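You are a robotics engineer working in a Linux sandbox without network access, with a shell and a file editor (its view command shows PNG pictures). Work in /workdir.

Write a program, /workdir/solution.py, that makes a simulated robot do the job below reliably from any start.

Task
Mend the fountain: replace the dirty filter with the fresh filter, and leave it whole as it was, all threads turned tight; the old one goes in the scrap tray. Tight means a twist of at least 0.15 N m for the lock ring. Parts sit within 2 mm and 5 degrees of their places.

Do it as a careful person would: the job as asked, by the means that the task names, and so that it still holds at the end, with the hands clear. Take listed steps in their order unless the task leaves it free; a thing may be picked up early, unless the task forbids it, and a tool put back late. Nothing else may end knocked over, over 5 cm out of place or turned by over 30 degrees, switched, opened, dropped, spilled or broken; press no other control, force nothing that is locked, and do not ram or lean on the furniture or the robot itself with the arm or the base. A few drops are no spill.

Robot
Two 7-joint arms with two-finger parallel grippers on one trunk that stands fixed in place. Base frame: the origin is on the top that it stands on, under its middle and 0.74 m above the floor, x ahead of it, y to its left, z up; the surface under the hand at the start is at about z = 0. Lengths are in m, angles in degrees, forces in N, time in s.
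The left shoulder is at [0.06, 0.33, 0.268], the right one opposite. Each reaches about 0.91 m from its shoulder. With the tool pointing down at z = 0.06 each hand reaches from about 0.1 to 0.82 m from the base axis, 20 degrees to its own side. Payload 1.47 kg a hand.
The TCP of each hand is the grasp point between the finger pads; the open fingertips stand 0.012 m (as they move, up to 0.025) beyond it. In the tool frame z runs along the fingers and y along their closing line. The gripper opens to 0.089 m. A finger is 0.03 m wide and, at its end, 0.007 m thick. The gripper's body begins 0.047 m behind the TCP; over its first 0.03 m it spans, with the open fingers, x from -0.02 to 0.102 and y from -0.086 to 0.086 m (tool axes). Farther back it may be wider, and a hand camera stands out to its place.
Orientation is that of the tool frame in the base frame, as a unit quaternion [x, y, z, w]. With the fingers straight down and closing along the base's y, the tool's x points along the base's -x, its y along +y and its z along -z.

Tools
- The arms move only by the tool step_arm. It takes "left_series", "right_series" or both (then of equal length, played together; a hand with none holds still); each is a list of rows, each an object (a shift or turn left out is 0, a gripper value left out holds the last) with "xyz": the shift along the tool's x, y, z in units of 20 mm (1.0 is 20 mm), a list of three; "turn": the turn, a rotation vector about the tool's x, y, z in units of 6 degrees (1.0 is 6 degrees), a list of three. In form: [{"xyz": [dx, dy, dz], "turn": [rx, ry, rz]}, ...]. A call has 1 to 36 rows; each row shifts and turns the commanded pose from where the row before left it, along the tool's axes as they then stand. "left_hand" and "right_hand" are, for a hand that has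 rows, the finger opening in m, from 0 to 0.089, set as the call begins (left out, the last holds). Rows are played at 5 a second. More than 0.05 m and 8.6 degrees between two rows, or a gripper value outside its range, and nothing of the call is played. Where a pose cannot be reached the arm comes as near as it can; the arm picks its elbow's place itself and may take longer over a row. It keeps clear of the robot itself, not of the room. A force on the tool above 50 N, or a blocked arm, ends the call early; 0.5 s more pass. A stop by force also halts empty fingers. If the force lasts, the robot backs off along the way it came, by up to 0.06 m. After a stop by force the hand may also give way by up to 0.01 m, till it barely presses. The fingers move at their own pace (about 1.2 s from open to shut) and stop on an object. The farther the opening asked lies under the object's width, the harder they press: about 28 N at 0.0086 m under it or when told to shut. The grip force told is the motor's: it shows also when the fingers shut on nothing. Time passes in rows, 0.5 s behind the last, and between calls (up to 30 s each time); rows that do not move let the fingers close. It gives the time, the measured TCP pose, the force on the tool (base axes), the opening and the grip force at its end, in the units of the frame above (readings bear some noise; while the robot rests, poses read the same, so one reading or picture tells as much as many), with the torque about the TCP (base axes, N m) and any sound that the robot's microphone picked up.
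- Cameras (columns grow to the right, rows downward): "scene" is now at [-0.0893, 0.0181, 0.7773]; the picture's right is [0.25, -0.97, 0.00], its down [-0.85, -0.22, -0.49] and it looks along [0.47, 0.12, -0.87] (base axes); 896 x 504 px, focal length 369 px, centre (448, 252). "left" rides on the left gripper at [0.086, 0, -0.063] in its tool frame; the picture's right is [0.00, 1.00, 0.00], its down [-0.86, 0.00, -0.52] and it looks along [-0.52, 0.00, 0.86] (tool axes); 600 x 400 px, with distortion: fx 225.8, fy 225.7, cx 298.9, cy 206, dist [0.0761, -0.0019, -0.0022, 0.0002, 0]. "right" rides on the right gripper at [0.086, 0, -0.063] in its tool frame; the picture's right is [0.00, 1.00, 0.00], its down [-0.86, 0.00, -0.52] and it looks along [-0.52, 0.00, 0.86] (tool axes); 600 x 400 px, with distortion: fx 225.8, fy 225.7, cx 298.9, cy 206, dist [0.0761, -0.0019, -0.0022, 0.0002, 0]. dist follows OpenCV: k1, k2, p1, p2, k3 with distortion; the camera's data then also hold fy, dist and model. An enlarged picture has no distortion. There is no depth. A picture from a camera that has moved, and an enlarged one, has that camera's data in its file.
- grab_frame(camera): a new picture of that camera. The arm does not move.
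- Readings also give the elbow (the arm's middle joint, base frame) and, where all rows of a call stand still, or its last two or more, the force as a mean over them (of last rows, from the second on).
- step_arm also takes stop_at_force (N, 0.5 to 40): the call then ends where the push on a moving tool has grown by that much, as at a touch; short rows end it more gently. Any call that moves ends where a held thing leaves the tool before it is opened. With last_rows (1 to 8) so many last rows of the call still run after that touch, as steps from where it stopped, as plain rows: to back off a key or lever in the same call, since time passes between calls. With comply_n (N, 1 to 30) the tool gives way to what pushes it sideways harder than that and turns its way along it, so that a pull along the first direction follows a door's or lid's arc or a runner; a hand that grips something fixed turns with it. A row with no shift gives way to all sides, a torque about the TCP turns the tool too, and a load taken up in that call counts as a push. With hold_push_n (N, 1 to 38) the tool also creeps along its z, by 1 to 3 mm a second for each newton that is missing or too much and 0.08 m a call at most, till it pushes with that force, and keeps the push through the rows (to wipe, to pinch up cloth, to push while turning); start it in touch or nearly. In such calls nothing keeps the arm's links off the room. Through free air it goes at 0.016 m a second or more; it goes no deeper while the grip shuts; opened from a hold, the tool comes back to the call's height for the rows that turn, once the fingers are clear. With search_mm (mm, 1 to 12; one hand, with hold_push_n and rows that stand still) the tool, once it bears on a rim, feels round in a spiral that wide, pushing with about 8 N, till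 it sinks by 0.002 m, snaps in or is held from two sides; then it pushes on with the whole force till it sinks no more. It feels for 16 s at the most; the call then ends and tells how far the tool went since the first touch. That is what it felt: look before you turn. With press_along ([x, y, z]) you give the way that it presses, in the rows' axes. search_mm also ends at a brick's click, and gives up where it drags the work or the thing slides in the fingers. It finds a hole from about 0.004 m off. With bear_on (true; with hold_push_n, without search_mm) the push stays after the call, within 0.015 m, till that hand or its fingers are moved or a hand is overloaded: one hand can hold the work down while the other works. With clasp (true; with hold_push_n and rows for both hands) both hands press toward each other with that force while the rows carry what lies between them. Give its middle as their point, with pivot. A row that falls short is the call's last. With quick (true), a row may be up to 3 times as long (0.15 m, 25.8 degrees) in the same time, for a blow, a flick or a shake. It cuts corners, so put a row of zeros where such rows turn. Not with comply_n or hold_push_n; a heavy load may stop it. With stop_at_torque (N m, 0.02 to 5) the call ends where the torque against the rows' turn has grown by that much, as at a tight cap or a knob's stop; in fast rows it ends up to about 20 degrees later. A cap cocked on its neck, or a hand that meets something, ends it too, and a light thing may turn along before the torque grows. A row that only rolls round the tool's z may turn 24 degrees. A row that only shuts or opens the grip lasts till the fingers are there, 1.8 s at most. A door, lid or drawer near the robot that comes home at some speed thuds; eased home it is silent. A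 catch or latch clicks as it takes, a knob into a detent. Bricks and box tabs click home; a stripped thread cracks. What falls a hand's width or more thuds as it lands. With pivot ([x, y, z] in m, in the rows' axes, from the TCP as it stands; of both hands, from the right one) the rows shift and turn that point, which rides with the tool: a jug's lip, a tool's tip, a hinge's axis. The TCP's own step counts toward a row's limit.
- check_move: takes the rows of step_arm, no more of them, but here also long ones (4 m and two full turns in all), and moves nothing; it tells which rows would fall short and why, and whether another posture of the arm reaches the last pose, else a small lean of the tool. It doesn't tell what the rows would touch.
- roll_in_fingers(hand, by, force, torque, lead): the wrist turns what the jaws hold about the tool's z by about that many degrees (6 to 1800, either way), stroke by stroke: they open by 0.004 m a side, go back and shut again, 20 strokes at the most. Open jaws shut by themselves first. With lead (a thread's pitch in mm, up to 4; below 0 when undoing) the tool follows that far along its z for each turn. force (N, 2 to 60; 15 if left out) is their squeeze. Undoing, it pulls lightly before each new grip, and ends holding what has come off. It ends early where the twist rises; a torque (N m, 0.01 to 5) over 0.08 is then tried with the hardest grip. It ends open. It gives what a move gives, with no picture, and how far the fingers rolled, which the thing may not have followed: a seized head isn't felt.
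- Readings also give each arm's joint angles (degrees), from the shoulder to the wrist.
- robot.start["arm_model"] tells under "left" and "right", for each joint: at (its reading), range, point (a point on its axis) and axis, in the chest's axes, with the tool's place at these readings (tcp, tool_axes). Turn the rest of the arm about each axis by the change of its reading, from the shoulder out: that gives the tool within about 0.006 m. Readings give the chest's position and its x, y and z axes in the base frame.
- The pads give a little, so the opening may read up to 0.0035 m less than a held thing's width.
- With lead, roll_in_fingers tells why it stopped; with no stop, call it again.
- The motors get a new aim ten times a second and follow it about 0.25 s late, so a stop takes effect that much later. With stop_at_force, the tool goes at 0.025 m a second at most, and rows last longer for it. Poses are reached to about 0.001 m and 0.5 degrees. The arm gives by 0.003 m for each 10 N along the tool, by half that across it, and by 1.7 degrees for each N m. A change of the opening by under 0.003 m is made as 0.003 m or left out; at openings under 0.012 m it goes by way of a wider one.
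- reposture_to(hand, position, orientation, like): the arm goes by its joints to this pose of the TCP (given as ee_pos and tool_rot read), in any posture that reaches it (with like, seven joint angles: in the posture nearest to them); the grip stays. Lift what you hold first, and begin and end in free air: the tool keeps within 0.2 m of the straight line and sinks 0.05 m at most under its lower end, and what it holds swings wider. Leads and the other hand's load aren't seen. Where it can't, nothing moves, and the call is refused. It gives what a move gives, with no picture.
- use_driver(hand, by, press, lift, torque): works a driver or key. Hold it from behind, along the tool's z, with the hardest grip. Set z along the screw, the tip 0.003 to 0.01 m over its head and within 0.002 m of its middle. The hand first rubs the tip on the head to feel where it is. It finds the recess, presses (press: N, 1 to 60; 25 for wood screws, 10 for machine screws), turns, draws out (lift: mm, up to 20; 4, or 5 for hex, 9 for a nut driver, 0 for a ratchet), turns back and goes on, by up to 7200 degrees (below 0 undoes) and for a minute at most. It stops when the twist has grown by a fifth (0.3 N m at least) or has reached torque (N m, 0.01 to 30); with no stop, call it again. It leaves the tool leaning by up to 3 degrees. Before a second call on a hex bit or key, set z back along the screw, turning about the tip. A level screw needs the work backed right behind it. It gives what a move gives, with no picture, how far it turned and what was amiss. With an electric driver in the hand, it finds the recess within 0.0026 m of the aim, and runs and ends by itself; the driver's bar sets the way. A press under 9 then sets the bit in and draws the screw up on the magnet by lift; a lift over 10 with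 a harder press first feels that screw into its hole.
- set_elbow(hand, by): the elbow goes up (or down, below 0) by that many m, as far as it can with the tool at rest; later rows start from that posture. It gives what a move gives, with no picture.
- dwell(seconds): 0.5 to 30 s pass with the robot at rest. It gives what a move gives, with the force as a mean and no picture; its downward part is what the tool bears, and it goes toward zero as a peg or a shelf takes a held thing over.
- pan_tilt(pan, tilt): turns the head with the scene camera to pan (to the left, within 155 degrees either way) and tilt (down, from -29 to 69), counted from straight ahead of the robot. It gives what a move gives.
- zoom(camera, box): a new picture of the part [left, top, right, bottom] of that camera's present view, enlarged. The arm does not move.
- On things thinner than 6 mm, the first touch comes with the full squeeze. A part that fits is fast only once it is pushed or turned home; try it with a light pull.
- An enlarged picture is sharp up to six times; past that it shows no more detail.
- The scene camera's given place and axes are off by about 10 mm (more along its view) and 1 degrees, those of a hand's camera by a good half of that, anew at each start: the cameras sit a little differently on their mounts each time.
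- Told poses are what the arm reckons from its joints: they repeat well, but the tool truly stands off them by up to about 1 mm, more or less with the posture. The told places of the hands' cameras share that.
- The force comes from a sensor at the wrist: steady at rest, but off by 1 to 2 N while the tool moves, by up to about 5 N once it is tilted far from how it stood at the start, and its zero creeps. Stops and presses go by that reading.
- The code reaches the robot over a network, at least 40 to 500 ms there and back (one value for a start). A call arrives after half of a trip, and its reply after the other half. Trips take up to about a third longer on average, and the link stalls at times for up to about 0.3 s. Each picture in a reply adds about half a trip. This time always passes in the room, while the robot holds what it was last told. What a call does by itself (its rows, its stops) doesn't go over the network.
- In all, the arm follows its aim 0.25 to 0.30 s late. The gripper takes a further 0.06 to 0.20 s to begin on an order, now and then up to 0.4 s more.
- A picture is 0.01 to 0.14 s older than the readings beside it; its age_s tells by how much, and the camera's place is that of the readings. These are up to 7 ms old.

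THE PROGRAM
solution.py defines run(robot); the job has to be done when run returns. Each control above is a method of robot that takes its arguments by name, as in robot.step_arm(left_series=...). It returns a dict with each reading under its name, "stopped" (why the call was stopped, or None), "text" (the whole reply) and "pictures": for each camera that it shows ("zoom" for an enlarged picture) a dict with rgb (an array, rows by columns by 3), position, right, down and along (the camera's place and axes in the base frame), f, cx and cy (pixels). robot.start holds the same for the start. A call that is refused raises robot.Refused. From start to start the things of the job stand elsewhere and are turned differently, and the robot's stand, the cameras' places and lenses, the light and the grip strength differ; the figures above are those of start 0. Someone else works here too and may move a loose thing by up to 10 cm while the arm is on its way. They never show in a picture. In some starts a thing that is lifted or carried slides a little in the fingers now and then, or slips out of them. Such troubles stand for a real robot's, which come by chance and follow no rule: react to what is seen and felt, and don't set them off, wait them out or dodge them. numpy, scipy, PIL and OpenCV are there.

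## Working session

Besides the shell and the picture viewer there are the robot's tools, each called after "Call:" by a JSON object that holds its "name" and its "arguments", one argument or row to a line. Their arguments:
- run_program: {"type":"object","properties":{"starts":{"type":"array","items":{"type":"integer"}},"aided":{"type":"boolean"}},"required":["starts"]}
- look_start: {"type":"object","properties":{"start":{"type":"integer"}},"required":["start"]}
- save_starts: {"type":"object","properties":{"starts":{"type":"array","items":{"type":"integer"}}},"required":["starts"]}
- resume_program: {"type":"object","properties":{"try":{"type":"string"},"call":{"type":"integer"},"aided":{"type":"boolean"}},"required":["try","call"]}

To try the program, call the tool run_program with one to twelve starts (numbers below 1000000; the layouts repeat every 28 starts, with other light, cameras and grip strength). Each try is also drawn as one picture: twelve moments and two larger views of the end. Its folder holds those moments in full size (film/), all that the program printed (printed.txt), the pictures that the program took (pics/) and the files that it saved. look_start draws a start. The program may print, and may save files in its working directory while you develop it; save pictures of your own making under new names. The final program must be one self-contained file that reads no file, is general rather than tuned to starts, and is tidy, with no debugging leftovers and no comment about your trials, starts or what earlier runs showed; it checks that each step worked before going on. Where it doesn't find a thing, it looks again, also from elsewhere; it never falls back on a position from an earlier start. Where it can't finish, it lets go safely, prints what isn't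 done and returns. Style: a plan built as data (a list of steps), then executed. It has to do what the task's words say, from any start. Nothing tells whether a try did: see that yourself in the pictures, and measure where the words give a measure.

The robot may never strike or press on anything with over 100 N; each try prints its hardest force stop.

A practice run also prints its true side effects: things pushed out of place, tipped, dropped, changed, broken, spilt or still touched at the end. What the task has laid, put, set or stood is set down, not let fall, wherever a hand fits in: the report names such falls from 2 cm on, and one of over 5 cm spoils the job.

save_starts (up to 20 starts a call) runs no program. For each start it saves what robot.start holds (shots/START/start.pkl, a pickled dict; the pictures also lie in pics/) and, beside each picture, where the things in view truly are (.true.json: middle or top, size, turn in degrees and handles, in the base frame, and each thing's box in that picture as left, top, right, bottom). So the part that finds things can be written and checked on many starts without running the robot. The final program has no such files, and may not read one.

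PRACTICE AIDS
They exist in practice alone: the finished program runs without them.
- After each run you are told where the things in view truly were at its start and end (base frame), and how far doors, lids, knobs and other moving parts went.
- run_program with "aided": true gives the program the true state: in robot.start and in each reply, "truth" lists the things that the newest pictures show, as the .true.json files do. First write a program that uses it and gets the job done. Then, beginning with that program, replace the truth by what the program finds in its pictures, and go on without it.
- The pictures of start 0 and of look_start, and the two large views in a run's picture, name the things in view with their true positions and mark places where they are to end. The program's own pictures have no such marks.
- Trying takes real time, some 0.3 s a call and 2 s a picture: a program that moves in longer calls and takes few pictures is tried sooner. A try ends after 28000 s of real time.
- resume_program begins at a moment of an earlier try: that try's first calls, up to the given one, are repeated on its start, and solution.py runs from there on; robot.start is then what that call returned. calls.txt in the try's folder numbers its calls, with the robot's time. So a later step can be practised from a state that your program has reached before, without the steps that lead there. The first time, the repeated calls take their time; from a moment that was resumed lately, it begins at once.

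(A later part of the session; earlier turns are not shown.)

```bash
cd /workdir && cat src/h_choice.py && cat src/e_room.py
```

```text
# ---------------------------------------------------------------- choosing how to hold and where to put

GAPE = 0.022            # how much wider than a thing the fingers open
FORK = 0.056            # their opening under the fountain's edge
WHEELED = 0.08          # how far the fountain has to go to come off a filter's hub
TURNS = np.array([turn(z=angle) for angle in range(0, 360, 15)])


def varied(options, count=10):
    """The cheapest of the options (cost, arm, tool pose, ...), leaving out those much like a cheaper one."""
    chosen = []
    for cost, arm, tool, *rest in sorted(options, key=first_of):
        if cost == np.inf or len(chosen) == count:
            break
        if not any(arm is other and apart(tool, like) < 0.05 and length((tool - like)[:3, 1]) < 0.4
                   for other, like, *_ in chosen):
            chosen.append((arm, tool, *rest))
    return chosen


def rise(room, thing, pose):
    """The lift that takes a thing clear of where it is."""
    if BASIN in room.under(pose):
        return shift(z=room.table + POST_TIP + 0.025 - pose[2, 3])
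    return shift(z=0.045 + 0.7 * thing.radius)


def effort(arm, thing, pose, tools):
    """The costs of tool poses at which the hand has a thing at about a pose."""
    hovers, opening = rise(arm.room, thing, pose) @ tools, thing.width + GAPE
    ignored = [thing] + arm.room.under(pose)
    gaps = np.minimum(arm.clearance(tools, opening, ignored), arm.clearance(hovers, opening, ignored))
    return np.maximum(arm.strain(tools), arm.strain(hovers)) + crowding(gaps, 0.04)


def placings(arm, thing, grip, places):
    """The ways to put down a thing, as cost, arm, tool pose and thing's pose."""
    for place in places:
        poses = place.pose @ TURNS[::max(1, place.period // 15)]
        yield from zip(place.cost + effort(arm, thing, place.pose, poses @ grip), repeat(arm), poses @ grip, poses)


def holds(arms, thing, pose, grips, places):
    """The arms and tool poses with which a thing can be taken to one of the places, the easiest first."""
    kinds, options = max(1, len(grips) * places[0].period // 360), []
    for arm in arms:
        ends = [min(map(first_of, placings(arm, thing, grip, places))) for grip in grips[:kinds]]
        costs = effort(arm, thing, pose, pose @ grips) + np.resize(ends, len(grips))
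        options += zip(costs + 2 * apart(arm.aim, pose), repeat(arm), pose @ grips)
    LOG("  holds", thing.name, [(arm.name[0], round(float(cost), 1), round(heading_of(grip))) for cost, arm, grip in sorted(options, key=first_of)[:1]], sum(o[0] < np.inf for o in options))  #DEV
    return varied(options)


def parking(room, arms, thing):
    """Free places for a thing that leave the best one for the dish."""
    if thing is DISH or DISH not in room.stack:
        return room.spots(thing)
    options = chain.from_iterable(placings(arm, DISH, DISH.grip(0), room.spots(DISH)) for arm in arms)
    return room.spots(thing, kept=[min(options, key=first_of)[-1]])


def wheelings(room, arms):
    """The arms and tool poses with the fingertips before the raised edge of the fountain, the easiest first."""
    basin, options = room.poses[BASIN], []
    for arm, angle in product(arms, range(-20, 21, 5)):
        start = shift(*basin[:2, 3], room.table) @ turn(z=bearing(basin[:3, 2]) + angle)
        places = np.array([start, start @ shift(x=WHEELED + 0.03)])
        tools = places @ shift(-0.1, 0, 0.027) @ pointing(0, 30) @ shift(0.015, 0, -0.022)
        gap = min(*arm.clearance(tools, FORK, [BASIN, *STACK]), *room.gaps(places[:, :3, 3], [BASIN, *STACK]) - 0.06)
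        options.append((arm.strain(tools).max() + crowding(gap, 0.04) + (angle / 10) ** 2, arm, tools[0]))
    LOG("  wheelings", [round(float(o[0]), 1) for o in options])  #DEV
    return varied(options)


# ---------------------------------------------------------------- the room

SHOULDER = np.array([0.06, 0.33, 0.268])
ROBOT_PILLARS = [(0.0, 0.0, 0.055, 0.8), (0.06, 0.33, 0.06, 0.45), (0.06, -0.33, 0.06, 0.45)]
TALLEST = 0.28
LAYER = 0.02


class Place(NamedTuple):
    """A pose for a thing, which may be turned by multiples of the period, or freely if that is 0."""
    pose: np.ndarray
    period: int = 0
    cost: float = 0.0


class Room:
    """Where the things of the job are, and how high everything else on the table may reach."""

    def __init__(self):
        self.table = 0.0
        self.poses = {}
        self.stack = {thing: shift(z=thing.seat) for thing in STACK}
        self.turns = {}         # how the part on each seat was turned before it was taken off
        self.cells = ground(0.01)
        self.heights = np.full(self.cells.shape[:2], TALLEST)
        self.distances = None

    def pose_of(self, thing):
        return self.poses[BASIN] @ self.stack[thing] if thing in self.stack else self.poses.get(thing)

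    def fountain(self, things=None):
        """The shape of the parts that are on the post, in the basin's frame."""
        base = POST if DISH in self.stack else BASIN.shape
        return Group([base] + [Group([thing.shape], seat) for thing, seat in self.stack.items()
                               if things is None or thing in things])

    def carve(self, view):
        """Nothing stands where a view sees through to the bare table."""
        bare = view.bare_table() * 1.0
        for z in np.arange(0, TALLEST, LAYER):
            clear = sample(bare, view.project(self.cells + (0, 0, self.table + z))) > 0.9
            self.heights[clear] = self.heights[clear].clip(max=z)
        self.distances = None

    def explain(self, thing):
        """Take a thing that has been found out of the unknown heights."""
        self.heights[length(self.cells[..., :2] - self.poses[thing][:2, 3]) < thing.radius + 0.035] = 0
        self.distances = None

    def pillars(self):
        """The known things as upright cylinders: x, y, radius and top."""
        for thing in [*self.poses, *self.stack] if BASIN in self.poses else []:
            x, y, top = carry(self.pose_of(thing), (0, 0, thing.height))
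            yield thing, (x, y, thing.radius, top)
            if thing is BASIN:
                yield thing, (x, y, 0.012, self.table + POST_TIP)

    def clutter_gaps(self, points):
        """How far points are from all that is not part of the job."""
        if self.distances is None:
            free = np.arange(0.0, 0.5, LAYER) > np.where(self.heights > 0, self.heights + 0.001, -1)[..., None]
            self.distances = ndimage.distance_transform_edt(free, sampling=(0.01, 0.01, LAYER))
        index = (points - self.cells[0, 0] - (0, 0, self.table)) / (0.01, 0.01, LAYER)
        return ndimage.map_coordinates(self.distances, np.moveaxis(index, -1, 0), order=1, mode="nearest")

    def gaps(self, points, ignored=()):
        """How far points are from all that stands on the table."""
        gaps = self.clutter_gaps(points)
        for x, y, radius, top in ROBOT_PILLARS + [pillar for thing, pillar in self.pillars() if thing not in ignored]:
            beside, above = length(points[..., :2] - (x, y)) - radius, points[..., 2] - top
            gaps = np.minimum(gaps, np.where((beside > 0) & (above > 0), np.hypot(beside, above),
                                             np.maximum(beside, above)))
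        return gaps

    def under(self, pose):
        """The things that a pose lies in or over."""
        return [thing for thing, (x, y, radius, _) in self.pillars() if length(pose[:2, 3] - (x, y)) < radius]

    def spots(self, thing, kept=()):
        """Free places on the table for a thing, away from those kept for the dish."""
        poses = np.array([shift(x, y, self.table) for x, y, _ in self.cells[::3, ::3].reshape(-1, 3)])
        gaps = [self.gaps(poses[:, :3, 3], [thing])] + [apart(poses, pose) - DISH.radius for pose in kept]
        costs = 3 * apart(poses, self.poses[BASIN]) + crowding(np.min(gaps, 0) - thing.radius - 0.01, 0.06)
        costs += sum(crowding(apart(poses, shift(x, y)) - 0.12, 0.16) for x, y, *_ in ROBOT_PILLARS)
        return [Place(poses[index], 0, costs[index]) for index in np.argsort(costs)[:150]]

    def seat(self, thing):
        pose = self.poses[BASIN] @ shift(z=thing.seat) @ turn(z=self.turns.get(thing.seat, 0.0))
        return [Place(pose, thing.period)]

    def in_tray(self):
        return [Place(self.poses[TRAY] @ shift(z=TRAY_FLOOR))]


def crowding(gaps, wish):
    """A cost that grows as gaps get narrower than wished."""
    return np.where(gaps > 0, 3 * (1 - gaps / wish).clip(0) ** 2, np.inf)
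```

```bash
cd /workdir && cat src/i_job.py
```

```text
# ---------------------------------------------------------------- the job

TWIST = 0.25            # N m; the lock ring is tight from 0.15 on
STROKE = 120            # of the wrist on the lock ring
ON_HUB, ON_RIM = 6, 1.8 # tilts from which on the fountain stands on these parts of a filter
PUSHES = (20, 28, 36)   # N; tried one after the other on the nozzle cap


class Job:
    def __init__(self, robot):
        self.rig, self.room = Rig(robot), Room()
        left, right = self.arms = Arm(self.rig, self.room, "left", 1), Arm(self.rig, self.room, "right", -1)
        left.other, right.other = right, left
        self.watch = Watch(self.rig, self.room, self.arms)

    # Taking

    def approach(self, thing, options, lift, opening):
        """Bring a hand over the first tool pose of the options that it can get to. Gives that option."""
        for arm, tool in options:
            arm.other.stand_by()
            if arm.travel(lift @ tool, opening, then=[tool]):
                return arm, tool
        raise Trouble(f"no hand can get at the {thing.name}")

    def reach_for(self, thing, places, grips):
        """Bring an open hand over a thing and look at it. Gives the arm and the tool pose that holds the thing."""
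        for _ in range(4):
            if self.room.pose_of(thing) is None:
                self.watch.search(thing)
            guess = self.room.pose_of(thing)
            options = holds(self.arms, thing, guess, grips, places)
            arm, tool = self.approach(thing, options, rise(self.room, thing, guess), thing.width + GAPE)
            if thing in self.room.stack:
                self.watch.measure_on_post(arm, thing)
                self.room.turns.setdefault(thing.seat, yaw_of(self.room.stack[thing]))
            elif not self.watch.measure(arm.camera, thing, guess):
                self.watch.search(thing, arm)
                continue
            tools = self.room.pose_of(thing) @ grips
            return arm, tools[np.argmax(tools[:, :3, 1] @ tool[:3, 1])]
        raise Trouble(f"the {thing.name} does not stay where it is seen")

    def seize(self, arm, thing, tool):
        arm.settle(shift(z=arm.aim[2, 3] - tool[2, 3]) @ tool)
        if arm.feel(tool, force=5.0) and arm.pose[2, 3] > tool[2, 3] + 0.003:
            raise Trouble(f"something is in the way of the {thing.name}")
        if apart(arm.pose, tool) > 0.001:
            arm.settle(tool)
        arm.set_fingers(0.0)
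        LOG("  seized", arm.opening, ((arm.pose - tool)[:3, 3] * 1000).round(1), arm.read("contact_force"))  #DEV
        if abs(arm.opening - thing.width) > 0.004:
            raise Trouble(f"the fingers missed the {thing.name}")
        arm.load, arm.grip = thing, inverse(self.room.pose_of(thing)) @ arm.pose

    def pick_up(self, thing, places):
        """Take a thing from the post or the table, with a hand that can bring it to one of the places."""
        for arm in self.arms:
            if arm.load is thing:
                return arm
        if thing is CAP and CAP in self.room.stack:
            self.pry_cap()
        arm, tool = self.reach_for(thing, places, thing.grips())
        top = (rise(self.room, thing, self.room.pose_of(thing)) @ tool)[2, 3]
        self.seize(arm, thing, tool)
        if thing is RING and RING in self.room.stack:
            self.unscrew(arm, tool)
        if arm.feel(shift(z=top - arm.aim[2, 3]) @ arm.aim, force=11.0):
            raise Trouble(f"the {thing.name} does not come free")
        self.room.stack.pop(thing, None)
        self.room.poses.pop(thing, None)
        arm.other.stand_by()
        return arm

    def pry_cap(self):
        """Lever the cap loose, with one corner of the fingertips holding it and the other bearing on the petals."""
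        arm, tool = self.reach_for(PETALS, self.room.seat(PETALS), PRYING)
        arm.settle(shift(z=arm.aim[2, 3] - tool[2, 3]) @ tool)
        if not arm.feel(tool, beyond=0.005, force=2.0) or arm.pose[2, 3] > tool[2, 3] + 0.003:
            raise Trouble("the petals are not felt where they are seen")
        arm.set_fingers(0.0)
        start, pops = arm.aim, self.rig.heard.count("pop")
        pivot = carry(start, (-0.015, 0, SHUT_TIP)) + (0, 0, 0.02)
        for angle in (3, 6, 9, 12, 15):
            arm.play(strides([arm.aim, about(pivot, turn(*angle * start[:3, 1])) @ start], 0.0015, 1.0))
            if self.rig.heard.count("pop") > pops:
                break
        LOG("  pried", angle, arm.opening, ((start - tool)[:3, 3] * 1000).round(1))  #DEV
        arm.play(strides([arm.aim, start], 0.0015, 1.5))
        arm.set_fingers(CAP.width + GAPE)
        arm.back_off(0.05)

    def screw(self, arm, tool, way, **options):
        """Turn the lock ring in strokes about the tool pose. Gives the reason why they stopped."""
        for _ in range(16):
            arm.set_fingers(RING.width + 0.012)
            arm.move([shift(z=arm.aim[2, 3] - tool[2, 3]) @ tool @ turn(z=-way * STROKE / 2)])
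            arm.settle(shift(*(tool - arm.aim)[:2, 3]) @ arm.aim)
            reply = arm.call("roll_in_fingers", hand=arm.name, by=way * STROKE, lead=way * PITCH, **options)
            if reply["stopped"]:
                LOG("  rolled", _, reply["stopped"], reply.get("fingers rolled"), ((arm.pose - tool)[:3, 3] * 1000).round(1))  #DEV
                return reply["stopped"]
        return ""

    def unscrew(self, arm, tool):
        if "come off" not in self.screw(arm, tool, -1):
            raise Trouble("the lock ring does not come off")
        arm.set_fingers(0.0)

    # Getting the fountain off a thing

    def wheel_fountain(self):
        """Lift the fountain's raised edge on the fingers and push it ahead like a barrow."""
        arm, tool = self.approach(BASIN, wheelings(self.room, self.arms), shift(z=0.12), FORK)
        ahead = level(tool[:3, 2])
        if arm.feel(tool) or not arm.feel(shift(*0.015 * ahead) @ tool, beyond=0.03, force=3.0):
            raise Trouble("the fountain's edge is not felt where it is seen")
        LOG("  edge", (arm.pose - tool)[:3, 3] @ ahead)  #DEV
        arm.move([shift(*way * ahead + (0, 0, 0.012)) @ arm.aim for way in (0.016, WHEELED)], pace=0.002)
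        arm.feel(shift(z=-0.012) @ arm.aim, force=12.0)
        arm.feel(shift(*-0.035 * ahead) @ arm.aim, force=16.0)
        arm.back_off(0.2)
        self.watch.search_fountain(arm)

    def draw_out(self, thing):
        """Drag a thing by its hub from under the fountain's raised edge."""
        basin = self.room.poses[BASIN]
        self.room.poses[thing] = shift(*-0.115 * level(basin[:3, 2])) @ upright(basin, self.room.table)
        self.room.explain(thing)
        arm, tool = self.reach_for(thing, self.room.spots(thing), thing.grips())
        self.seize(arm, thing, tool)
        arm.move([shift(*-0.06 * level(tool[:3, 2])) @ arm.aim], pace=0.002)
        self.room.poses[thing] = upright(arm.load_pose, self.room.table)
        self.let_go(arm)
        arm.back_off(0.12)
        self.watch.search_fountain(arm)

    # Putting

    def bring(self, arm, places):
        """Carry the load to above the easiest of the places. Gives the pose that it is to have there."""
        arm.other.stand_by()
        for _, tool, pose in varied(placings(arm, arm.load, arm.grip, places)):
            if arm.travel(rise(self.room, arm.load, pose) @ tool, then=[tool]):
                return pose
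        raise Trouble(f"no way is free for the {arm.load.name}")

    def let_go(self, arm):
        thing, pose, arm.load = arm.load, arm.load_pose, None
        arm.set_fingers(thing.width + GAPE)
        arm.move([rise(self.room, thing, pose) @ arm.aim], pace=0.012)

    def set_down(self, arm, pose):
        thing = arm.load
        self.watch.measure_load(arm)
        arm.move([shift(z=0.035) @ pose @ arm.grip], pace=0.012)
        touched = arm.feel(pose @ arm.grip, beyond=0.008, force=3.0)
        LOG("  set down", touched, ((arm.load_pose - pose)[:3, 3] * 1000).round(1), pose[:3, 3])  #DEV
        if not touched or arm.load_pose[2, 3] > pose[2, 3] + 0.005:
            raise Trouble(f"the {thing.name} does not come to rest where it should")
        self.let_go(arm)
        if not self.watch.measure(arm.camera, thing, pose):
            raise Trouble(f"the {thing.name} is not seen where it was put")

    def lower(self, arm, rest):
        """Slide the load down the post to just above a height, feeling for the way where it catches."""
        for _ in range(5):
            caught = arm.feel(shift(z=rest + 0.002 - arm.load_pose[2, 3]) @ arm.aim)
            LOG("  lowered", caught, round((arm.load_pose[2, 3] - rest) * 1000, 1), arm.read("contact_force"))  #DEV
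            if caught:
                self.watch.measure_load(arm)
            if arm.load_pose[2, 3] < rest + 0.004:
                return
            arm.play([arm.aim] * 3, hold_push_n=3, search_mm=4, press_along=(-arm.aim[2, :3]).tolist())
        raise Trouble(f"the {arm.load.name} does not go down the post")

    # The steps of the plan

    def survey(self):
        self.watch.survey()

    def calibrate(self):
        self.watch.calibrate()

    def free(self, thing):
        if tilt_of(self.room.poses[BASIN]) > ON_HUB:
            self.wheel_fountain()
        if ON_HUB > tilt_of(self.room.poses[BASIN]) > ON_RIM:
            self.draw_out(thing)
        if tilt_of(self.room.poses[BASIN]) > ON_RIM:
            raise Trouble("the fountain does not stand level")
        self.room.poses[BASIN] = upright(self.room.poses[BASIN], self.room.table)

    def find(self, thing):
        if thing not in self.room.poses:
            self.watch.find(thing)

    def take_off(self, thing):
        if thing not in self.room.stack and all(arm.load is not thing for arm in self.arms):
            return self.watch.search(thing)
        places = parking(self.room, self.arms, thing)
        arm = self.pick_up(thing, places)
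        self.set_down(arm, self.bring(arm, places))

    def scrap(self, thing):
        arm = self.pick_up(thing, self.room.in_tray())
        self.bring(arm, self.room.in_tray())
        if not self.watch.measure(arm.camera, TRAY, self.room.poses[TRAY]):
            self.watch.search(TRAY, arm)
        self.set_down(arm, self.bring(arm, self.room.in_tray()))

    def put_on(self, thing):
        """String a thing on the post, turned as it was at first."""
        arm = self.pick_up(thing, self.room.seat(thing))
        seat = inverse(self.room.poses[BASIN]) @ self.bring(arm, self.room.seat(thing)) @ shift(z=PROUD.get(thing, 0))
        view = self.watch.measure_load(arm, self.watch.fountain_outline(0.0))
        if thing is not DISH:
            self.watch.measure_fountain(view)
        pose = self.room.poses[BASIN] @ seat
        arm.settle(shift(z=POST_TIP + 0.008 - seat[2, 3]) @ pose @ arm.grip)
        self.lower(arm, pose[2, 3])
        self.let_go(arm)
        self.room.stack[thing] = seat
        if self.watch.measure_on_post(arm, thing) > PROUD.get(thing, 0) + 0.0025:
            raise Trouble(f"the {thing.name} stands proud of its seat")
        if thing.period and abs(wrap(yaw_of(self.room.stack[thing]) - yaw_of(seat), thing.period)) > 4:
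            raise Trouble(f"the {thing.name} is not turned as it was")

    def tighten(self, thing):
        arm, tool = self.reach_for(thing, self.room.seat(thing), thing.grips())
        self.seize(arm, thing, tool)
        stopped = self.screw(arm, tool, 1, torque=TWIST)
        self.let_go(arm)
        self.room.stack[thing] = shift(z=thing.seat)
        if self.watch.measure_on_post(arm, thing) > 0.0015 or "torque asked for" not in stopped:
            raise Trouble(f"the {thing.name} is not tight on its seat")

    def press_home(self, thing):
        arm, tool = self.reach_for(thing, self.room.seat(thing), thing.grips())
        top = shift(z=self.room.pose_of(thing)[2, 3] + thing.height + SHUT_TIP - tool[2, 3]) @ tool
        arm.set_fingers(0.0)
        arm.settle(shift(z=0.01) @ top)
        for force in PUSHES:
            arm.feel(shift(z=min(top[2, 3] - arm.aim[2, 3], -0.001)) @ arm.aim, beyond=0.025, force=force)
            LOG("  pressed", force, self.rig.heard, ((arm.pose - top)[:3, 3] * 1000).round(1), arm.read("contact_force"), self.rig.readings["stopped"])  #DEV
            if self.rig.heard.rfind("snap") > self.rig.heard.rfind("pop"):
                break
        else:
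            raise Trouble(f"the {thing.name} does not snap home")
        arm.back_off(0.03)
        arm.set_fingers(thing.width + GAPE)
        self.room.stack[thing] = shift(z=thing.seat)
        if self.watch.measure_on_post(arm, thing) > 0.002:
            raise Trouble(f"the {thing.name} stands proud of its seat")

    def withdraw(self):
        for arm in self.arms:
            arm.stand_by()

    # Getting out of trouble

    def recover(self):
        """Take the hands up and away from the work. Only a thing that has come free stays in the fingers."""
        for arm in self.arms:
            arm.camera.wide()  #DEV
            if arm.load and self.room.pose_of(arm.load) is not None:
                arm.load = None
            height = self.room.table + (0.25 if BASIN in self.room.under(arm.pose) else 0.12) - arm.pose[2, 3]
            if height > 0:
                if not arm.load and arm.opening > 0.003:
                    arm.set_fingers(min(arm.opening + 0.012, WIDE_OPEN))
                arm.back_off(height)

    def attempt(self, step):
        """Do a step, and try it again where it goes wrong. Tells whether it is done."""
        for _ in range(ATTEMPTS):
            try:
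                step.action(self, *step.things)
                return True
            except Trouble as trouble:
                print(f"{step.title}: {trouble}")
                LOG("TROUBLE", f"[{PROXY.n}]", trouble, self.rig.heard)  #DEV
                with suppress(Trouble):
                    self.recover()
        return False

    def give_up(self):
        """Set down what the hands hold, and take them clear."""
        for arm in self.arms:
            with suppress(Trouble):
                if arm.load:
                    self.set_down(arm, self.bring(arm, self.room.spots(arm.load)))
        with suppress(Trouble):
            self.withdraw()


# ---------------------------------------------------------------- the plan

class Step(NamedTuple):
    title: str
    action: Callable
    things: list = []


ATTEMPTS = 3
PLAN = [
    Step("survey the table", Job.survey),
    Step("calibrate the cameras", Job.calibrate),
    Step("find the scrap tray", Job.find, [TRAY]),
    Step("free the fresh filter if the fountain stands on it", Job.free, [FRESH_FILTER]),
    Step("find the fresh filter", Job.find, [FRESH_FILTER]),
    Step("pull off the nozzle cap", Job.take_off, [CAP]),
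    Step("take off the petal ring", Job.take_off, [PETALS]),
    Step("take off the flower stem", Job.take_off, [STEM]),
    Step("unscrew the lock ring", Job.take_off, [RING]),
    Step("take off the drinking dish", Job.take_off, [DISH]),
    Step("put the dirty filter in the scrap tray", Job.scrap, [DIRTY_FILTER]),
    Step("put in the fresh filter", Job.put_on, [FRESH_FILTER]),
    Step("put back the drinking dish", Job.put_on, [DISH]),
    Step("put back the lock ring", Job.put_on, [RING]),
    Step("tighten the lock ring", Job.tighten, [RING]),
    Step("put back the flower stem", Job.put_on, [STEM]),
    Step("put back the petal ring", Job.put_on, [PETALS]),
    Step("put back the nozzle cap", Job.put_on, [CAP]),
    Step("press the nozzle cap home", Job.press_home, [CAP]),
    Step("take the hands clear", Job.withdraw),
]


def run(robot):
    job = Job(robot)
    for index, step in enumerate(PLAN):
        STEP(job, index)  #DEV
        if not job.attempt(step):
            job.give_up()
            print("Not done:", "; ".join(step.title for step in PLAN[index:]))
            return
    print("The fountain is whole again with the fresh filter, and the dirty one lies in the scrap tray.")
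```

```bash
cd /workdir && cat src/d_vision.py src/f_arm.py
```

```text
# ---------------------------------------------------------------- seeing

# How far a fit may stray from its guess: shifts in mm and turns, in the base axes.
FREE = (10, 10, 10, 8, 8, 20)
LYING = (10, 10, 1, 0.5, 0.5, 20)
STRUNG = (0.7, 0.7, 3, 2, 2, 20)
CENTRED = (1, 1, 0.01, 0.01, 0.01, 0.01)
HELD = (0.5, 0.5, 0.5, 0.7, 0.7, 2)
SLID = (2, 2, 2, 4, 4, 4)


def told_pose(picture):
    pose = np.eye(4)
    pose[:3] = np.transpose([picture[key] for key in ("right", "down", "along", "position")])
    return pose


def lens_of(picture):
    matrix = np.array([[picture["f"], 0, picture["cx"]], [0, picture["f"], picture["cy"]], [0, 0, 1]])
    return matrix, np.array(picture.get("dist", np.zeros(5)), float)


class View:
    """An undistorted picture with its camera's pose, its edges, and the shapes that block it."""

    def __init__(self, picture, camera, blockers):
        self.focal, self.centre = picture["f"], np.array([picture["cx"], picture["cy"]])
        self.told, self.camera, self.blockers = told_pose(picture), camera, blockers
        self.rgb = cv2.GaussianBlur(cv2.undistort(picture["rgb"], *lens_of(picture)).astype(np.float32), (0, 0), 1.0)
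        slope = (cv2.Scharr(self.rgb, -1, 1, 0) + 1j * cv2.Scharr(self.rgb, -1, 0, 1)) / 32
        self.power, self.grain = (np.abs(slope) ** 2).sum(2), (slope ** 2).sum(2)
        self.noise = max(6 * np.median(self.power), 4.0)

    @property
    def pose(self):
        return self.told @ self.camera.error

    @property
    def eye(self):
        return self.pose[:3, 3]

    def behind(self, shape, pose):
        view = copy(self)
        view.blockers = self.blockers + [Group([shape], pose)]
        return view

    def past_load(self):
        arm = self.camera.arm
        return self.behind(arm.load.shape, arm.load_pose) if arm and arm.load else self

    def project(self, points):
        local = (points - self.eye) @ self.pose[:3, :3]
        return self.centre + self.focal * local[..., :2] / local[..., 2:].clip(1e-3)

    def shows(self, points):
        pixels = self.project(points)
        seen = ((pixels > 3) & (pixels < np.array(self.rgb.shape[1::-1]) - 4)).all(1)
        for blocker in self.blockers:
            seen &= ~blocker.hides(points, self.eye)
        return seen

    def mask(self, colour):
        red, green, blue = np.moveaxis(self.rgb + 4, 2, 0)
        measures = np.log(red / green), np.log(green / blue), green
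        return np.all([(low < value) & (value < high) for value, (low, high) in zip(measures, colour)], 0)

    def bare_table(self):
        """The pixels in wide, plain stretches of wood."""
        wood = ndimage.binary_erosion(ndimage.binary_closing(self.mask(WOOD)), iterations=2)
        wood &= ~ndimage.maximum_filter(ndimage.binary_opening(self.mask(CLAY), iterations=2), 15)
        stretch = ndimage.label(ndimage.binary_erosion(wood & (self.power < (0.065 * self.rgb[..., 1]) ** 2)))[0]
        wide = (stretch > 0) & (np.bincount(stretch.ravel())[stretch] > 1000)
        return wood & ndimage.binary_closing(wide, iterations=5)

    def edges(self, shape, pose):
        """The points and directions of a shape's visible edges."""
        points, ways = map(np.concatenate, zip(*Group([shape], pose).edges(self.eye)))
        seen = self.behind(shape, pose).shows(points)
        return points[seen], ways[seen]

    def across(self, points, ways):
        """The pixels of edge points, and the directions across their edges."""
        pixels = self.project(points)
        return pixels, unit(self.project(points + 1e-4 * ways) - pixels)[..., ::-1] * (1, -1)

    def match(self, pixels, normals, width):
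        """How far the picture's nearest edge lies from each pixel, and how clear it is."""
        steps = np.linspace(-2.5, 2.5, 21) * width
        grain = sample(self.grain, pixels[:, None] + steps[:, None] * normals[:, None])
        strength = (grain * (normals @ (1, -1j))[:, None] ** 2).real.clip(0)
        weight = (strength if width < 2 else np.sqrt(strength * self.noise)) * np.exp(-0.5 * (steps / width) ** 2)
        peak = weight.max(1)
        return weight ** 2 @ steps / ((weight ** 2).sum(1) + 1e-9), peak / (peak + self.noise)

    def refine(self, shape, pose, slack, widths=(0.002, 0.001, 0.0005, 0.0003)):
        """Pull a shape's edges onto the picture's. Gives the share of them that match, and the pose."""
        moved = np.zeros(6)
        stiffness = np.array([*np.array(slack[:3]) / 1000, *np.radians(slack[3:])]) ** -2.0
        for width in widths:
            points, ways = self.edges(shape, pose)
            if len(points) < 20:
                return 0.0, pose
            reach = max(1.2, width * self.focal / length(points.mean(0) - self.eye))
            for _ in range(5):
                pixels, normals = self.across(points, ways)
                gap, trust = self.match(pixels, normals, reach)
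                by_shift = ((self.project(points + 1e-5 * np.eye(3)[:, None]) - pixels) * normals).sum(2).T / 1e-5
                slope = np.hstack([by_shift, np.cross(points - pose[:3, 3], by_shift)])
                weighted = slope.T * trust / (reach ** 2 + 2 * gap ** 2) / 10
                step = np.linalg.solve(weighted @ slope + np.diag(stiffness), weighted @ gap - moved * stiffness)
                change = shift(*step[:3]) @ about(pose[:3, 3], turn(*np.degrees(step[3:])))
                moved, pose, points, ways = moved + step, change @ pose, carry(change, points), ways @ change[:3, :3].T
        grain = sample(self.grain, pixels) * (normals @ (1, -1j)) ** 2
        return float(np.mean(trust * (np.abs(gap) < reach) * (np.abs(np.angle(grain)) < 0.6))), pose

    def fit(self, shape, guesses, offsets, slack, step=0.002):
        """The best fit of a shape, from each of the guesses shifted by each of the offsets."""
        blur = max(0.8, 0.5 * step * self.focal / length(guesses[0][:3, 3] - self.eye))
        field = ndimage.gaussian_filter(self.grain / (self.power + self.noise), blur)
        rough = []
        for guess in guesses:
            points, ways = self.edges(shape, guess)
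            if len(points) >= 20:
                stride = len(points) // 150 + 1
                pixels, normals = self.across(points[::stride] + offsets[:, None], ways[::stride])
                scores = (sample(field, pixels) * (normals @ (1, -1j)) ** 2).real.mean(1)
                rough.append((scores.max(), shift(*offsets[scores.argmax()]) @ guess))
        fits = [self.refine(shape, pose, slack) for _, pose in sorted(rough, key=first_of)[-3:]]
        return max(fits, key=first_of, default=(0.0, guesses[0]))

    def has_colour(self, thing, pose):
        points = carry(pose, thing.shape.faces)
        pixels = self.project(points[self.behind(thing.shape, pose).shows(points)])
        return len(pixels) < 4 or sample(self.mask(thing.colour) * 1.0, pixels).mean() > 0.5

    def patches(self, thing, z):
        """Places at a height where the thing's colour fills a patch of its size, the likeliest first."""
        cells = ground(0.004, z)
        mask = sample(self.mask(thing.colour) * 1.0, self.project(cells))
        inner, outer = thing.patch / 0.004, 1.2 * thing.patch / 0.004 + 3
        out = length(np.moveaxis(np.indices((2 * int(outer) + 1,) * 2), 0, 2) - int(outer))
        disc, border = out <= inner, (out > 1.1 * inner + 1) & (out <= outer)
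        score = cv2.filter2D(mask, -1, disc / disc.sum() - border / border.sum())
        while score.max() > 0.35:
            spot = cells[np.unravel_index(score.argmax(), score.shape)]
            if self.shows(spot + circle(thing.radius, 0)[0]).mean() > 0.85:
                yield spot
            score[length(cells - spot) < thing.patch + 0.02] = 0


def sample(image, pixels):
    return ndimage.map_coordinates(image, [pixels[..., 1], pixels[..., 0]], order=1)


def ground(step, z=0.0):
    """A grid of points over all that the arms can reach."""
    x, y = np.mgrid[-0.3:0.85:step, -0.95:0.95:step]
    return np.stack([x, y, np.full_like(x, z)], -1)


def spread(reach, step=0.002, axes=np.eye(3)[:2]):
    """Offsets that fill a disc in the plane of two axes."""
    marks = step * np.arange(-round(reach / step), round(reach / step) + 1)
    return np.array([pair for pair in product(marks, marks) if np.hypot(*pair) <= reach + step / 2]) @ axes


def spins(thing, pose):
    """The pose at all the turns about its axis that look different."""
    return [pose @ turn(z=angle) for angle in range(0, thing.period or 1, 5 if thing.radius > 0.05 else 10)]


class Camera:
    def __init__(self, rig, name, arm=None):
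        picture = rig.robot.start["pictures"][name]
        self.rig, self.name, self.arm = rig, name, arm
        self.lens, self.size = lens_of(picture), np.array(picture["rgb"].shape[1::-1])
        self.mount = inverse(self.carrier) @ told_pose(picture)
        self.error = np.eye(4)

    @property
    def carrier(self):
        return self.arm.pose if self.arm else np.eye(4)

    def view(self, picture):
        blockers = [Group([fingers(self.arm.opening)], self.arm.pose)] if self.arm else []
        return View(picture, self, blockers)

    def wide(self):
        return self.view(self.rig.call("grab_frame", camera=self.name)["pictures"][self.name])

    def close_up(self, points):
        """An enlarged view that takes in the points."""
        local = carry(inverse(self.carrier @ self.mount @ self.error), points)
        rays = (local / local[:, 2:].clip(0.01)).clip((-1.5, -1.5, 1), (1.5, 1.5, 1))
        pixels = cv2.projectPoints(rays, np.zeros(3), np.zeros(3), *self.lens)[0][:, 0].clip(0, self.size)
        half = self.size / 2 * np.clip((np.ptp(pixels, axis=0) / self.size).max(), 1 / 6, 1)
        middle = ((pixels.min(0) + pixels.max(0)) / 2).clip(half, self.size - half)
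        box = np.concatenate([middle - half, middle + half]).round().tolist()
        return self.view(self.rig.call("zoom", camera=self.name, box=box)["pictures"]["zoom"])


# ---------------------------------------------------------------- the arms

WIDE_OPEN = 0.089
SHUT_TIP = 0.025
WRIST = 0.247           # behind the TCP
WRIST_OFFSET = 0.076    # of the forearm's end from the tool's axis
UPPER_ARM = 0.298
FOREARM = 0.351


class Rig:
    """The robot with its newest readings and all that it has heard."""

    def __init__(self, robot):
        self.robot, self.readings, self.heard = robot, dict(robot.start), ""

    def call(self, control, **arguments):
        try:
            reply = getattr(self.robot, control)(**arguments)
        except self.robot.Refused as refusal:
            raise Trouble(f"the robot refused {control}: {refusal}") from refusal
        self.readings.update(reply)
        self.heard += str(reply.get("heard") or "")
        return reply


class Arm:
    def __init__(self, rig, room, name, side):
        self.rig, self.room, self.name, self.side = rig, room, name, side
        self.shoulder = SHOULDER * (1, side, 1)
        self.aim = self.pose
        self.camera = Camera(rig, name, self)
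        self.load = None        # the thing in the fingers
        self.grip = None        # the tool's pose in that thing's frame
        self.way_back = []
        self.other = None

    def read(self, reading):
        return np.array(self.rig.readings[f"{self.name}_{reading}"])

    @property
    def pose(self):
        pose = shift(*self.read("ee_pos"))
        pose[:3, :3] = Rotation.from_quat(self.read("tool_rot")).as_matrix()
        return pose

    @property
    def opening(self):
        return float(self.read("width"))

    @property
    def load_pose(self):
        return self.pose @ inverse(self.grip)

    def wrists(self, tools):
        return tools[..., :3, 3] - WRIST * tools[..., :3, 2] - self.shoulder

    def winds(self, tools):
        """About how far the last joint is turned."""
        return wrap(heading_of(tools) - bearing(self.wrists(tools)) - 180)

    def strain(self, tools):
        """A cost that grows as the arm gets stretched, folded, wound up or close to the other arm's base."""
        wrists = self.wrists(tools)
        out = length(wrists[..., :2])
        stretch = (np.hypot(out - WRIST_OFFSET, wrists[..., 2]) - 0.39) / 0.25
        wind = np.abs(self.winds(tools)) / 165
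        nearest = np.min([apart(tools @ shift(*point), shift(*self.other.shoulder))
                          for point in ((0, 0, 0), (0, 0, -WRIST), (0.09, 0, -0.07))], 0)
        cost = 2 * stretch ** 6 + 2 * wind ** 6 + 0.2 * wind ** 2 + crowding(nearest - 0.13, 0.13)
        return np.where((stretch < 1) & (wind < 1) & (out > 0.14), cost, np.inf)

    def balls(self, tools, opening):
        """The centres and radii of balls that make up the hand and its load."""
        half = opening / 2
        balls = [(0, 0, -0.115, 0.05), (0, 0, -0.18, 0.055), (0, 0, -WRIST, 0.06),
                 (0.05, 0, -0.085, 0.03), (0.092, 0, -0.075, 0.028)]
        for side in (1, -1):
            balls += [(0, side * half, 0.012, 0.016), (0, side * (half + 0.012), -0.02, 0.02),
                      (0, side * (half + 0.02), -0.06, 0.026)]
        if self.load:
            balls += [(*point, 0.006) for point in carry(inverse(self.grip), self.load.shape.faces * (1, 1, 0))]
        balls = np.array(balls)
        return np.einsum("...ij,nj->...ni", tools[..., :3, :3], balls[:, :3]) + tools[..., None, :3, 3], balls[:, 3]

    def forearms(self, tools):
        """Points along the forearm, with the elbow up."""
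        wrists, axes = self.wrists(tools), tools[..., :3, 2]
        ends = wrists - WRIST_OFFSET * unit(np.cross(axes, np.cross(level(wrists), axes)))
        span = length(ends)[..., None]
        along = ((UPPER_ARM ** 2 - FOREARM ** 2 + span ** 2) / (2 * span)).clip(-UPPER_ARM, UPPER_ARM)
        upward = unit(np.cross(ends, np.cross((0, 0, 1), ends)))
        elbows = along * unit(ends) + np.sqrt(UPPER_ARM ** 2 - along ** 2) * upward
        return self.shoulder + np.linspace(elbows, ends, 6, axis=-2)

    def clearance(self, tools, opening, ignored=()):
        centres, radii = self.balls(tools, opening)
        return np.minimum((self.room.gaps(centres, ignored) - radii).min(-1),
                          self.room.clutter_gaps(self.forearms(tools)).min(-1) - 0.045)

    def room_from_other(self, tools, opening, other_tool):
        centres, radii = self.balls(tools, opening)
        other_centres, other_radii = self.other.balls(other_tool, self.other.opening)
        return (length(centres[..., None, :] - other_centres) - radii[:, None] - other_radii).min((-1, -2))

    def arc(self, goal, height, out):
        """A way round the shoulder, above a height and within a distance, that keeps the last joint in its range."""
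        def polar(tool, wind):
            place = tool[:3, 3] - self.shoulder
            heading = bearing(self.wrists(tool)) + 180 + wind + wrap(self.winds(tool) - wind)
            lean = turn_of(turn(z=-heading) @ tool @ turn(y=180))
            return np.array([length(place[:2]), bearing(place), tool[2, 3], heading, *lean])

        first, last = polar(self.aim, self.side * self.read("joint angles")[6]), polar(goal, 0.0)
        count = int(max(abs(last[1] - first[1]) / 20, abs(last[3] - first[3]) / 45)) + 2
        return [shift(*self.shoulder[:2]) @ shift(*around(min(radius, out), angle, max(z, height)))
                @ turn(z=heading) @ turn(*lean) @ turn(y=180)
                for radius, angle, z, heading, *lean in np.linspace(first, last, count)] + [goal]

    def routes(self, goal, opening):
        """Free ways to a pose: the best that swings wide, and the best that draws the hand in."""
        for out in (0.9, 0.36):
            routes = []
            for height in (0.0, 0.13, 0.17, 0.21, 0.25, 0.30, 0.35):
                route = self.arc(goal, height, out)
                tools = np.array([self.aim] + strides([self.aim] + route, 0.015))
                gaps = np.minimum(self.clearance(tools, opening), self.room_from_other(tools, opening, self.other.pose))
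                allowance = max(0.0, 0.02 - min(gaps[0], gaps[-1]))
                routes.append((height + crowding(gaps.min() + allowance, 0.03), route))
            cost, route = min(routes, key=first_of)
            if cost < np.inf:
                yield route

    def rows(self, poses):
        changes = [inverse(start) @ end for start, end in zip([self.aim] + poses, poses)]
        return {f"{self.name}_series": [{"xyz": (change[:3, 3] / 0.02).tolist(),
                                         "turn": (turn_of(change) / 6).tolist()} for change in changes]}

    def can_follow(self, poses):
        text = self.rig.call("check_move", **self.rows(poses))["text"]
        if "every row is in reach" not in text: LOG("  check", self.name, poses[-1][:3, 3], round(heading_of(poses[-1])), len(poses), text[:260])  #DEV
        return "every row is in reach" in text

    def call(self, control, **arguments):
        """Run a control that moves the arm, and notice when the load is gone."""
        reply = self.rig.call(control, **arguments)
        self.aim = self.pose
        if self.load and self.opening < self.load.width - 0.006:
            lost, self.load = self.load, None
            raise Trouble(f"the {lost.name} slipped out of the fingers")
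        return reply

    def play(self, path, opening=None, **options):
        """Follow a path of short strides. Tells whether a touch stopped it."""
        if opening is not None:
            options[f"{self.name}_hand"] = opening
        for first in range(0, len(path), 36):
            part = path[first:first + 36]
            reply = self.call("step_arm", **self.rows(part), **options)
            if reply["stopped"] or "out of reach" in reply["text"]:
                return True
            if "hold_push_n" not in options:
                self.aim = part[-1]
        return False

    def move(self, poses, opening=None, pace=0.028):
        """Go through poses in free air."""
        if self.play(strides([self.aim] + poses, pace), opening) or length((self.pose - self.aim)[:3, 3]) > 0.012:
            self.aim = self.pose
            raise Trouble(f"the {self.name} arm did not get through")
        off = inverse(self.aim) @ self.pose
        self.aim = nudged(self.aim, [*500 * off[:3, 3], *turn_of(off) / 2])

    def travel(self, goal, opening=None, then=()):
        """Go to a pose by a free way, if one leads there and on through further poses. Tells whether it did."""
        if opening is None and np.allclose(self.aim, goal, atol=0.01):
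            return True
        for route in self.routes(goal, self.opening if opening is None else opening):
            if self.can_follow(route + list(then)):
                self.way_back = route[::-1] + [self.aim]
                self.move(route, opening)
                return True
        return False

    def settle(self, goal):
        """Go to a nearby pose as exactly as the arm can."""
        for _ in range(3):
            self.move([goal], pace=0.008)
            if apart(self.pose, goal) < 0.0007:
                return

    def feel(self, goal, beyond=0.0, force=4.0):
        """Go straight to a pose, slowly at the end, and so much farther. Tells whether it touched something."""
        way = (goal - self.aim)[:3, 3]
        near, end = shift(*-min(0.004, length(way)) * unit(way)) @ goal, shift(*beyond * unit(way)) @ goal
        return self.play(strides([self.aim, near], 0.005, 2.0) + strides([near, end], 0.0012), stop_at_force=force)

    def set_fingers(self, opening):
        self.play([self.aim], opening)

    def back_off(self, rise):
        """Go straight up, also where leaving a touch ends the first call."""
        goal = shift(z=rise) @ self.aim
        if self.play(strides([self.aim, goal], 0.006)):
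            self.move([goal], pace=0.006)
        self.aim = self.pose

    def lookout(self, angle, out=0.36):
        """A pose high beside the shoulder from which the camera looks down on the table."""
        return shift(*self.shoulder + around(out, self.side * angle, 0.13)) @ pointing(self.side * angle + 180, -25)

    def stand_by(self):
        """Get out of the other arm's way, and turn the shoulder right away from a fountain that stands next to it."""
        cramped = BASIN in self.room.poses and apart(self.room.poses[BASIN], shift(*self.shoulder)) < 0.185
        goal = self.lookout(130, 0.55) if cramped else self.lookout(50)
        while not self.travel(goal):
            if not self.way_back or not self.can_follow(self.way_back[:3]):
                raise Trouble(f"the {self.name} arm finds no way to the side")
            self.move(self.way_back[:3])
            del self.way_back[:3]
```

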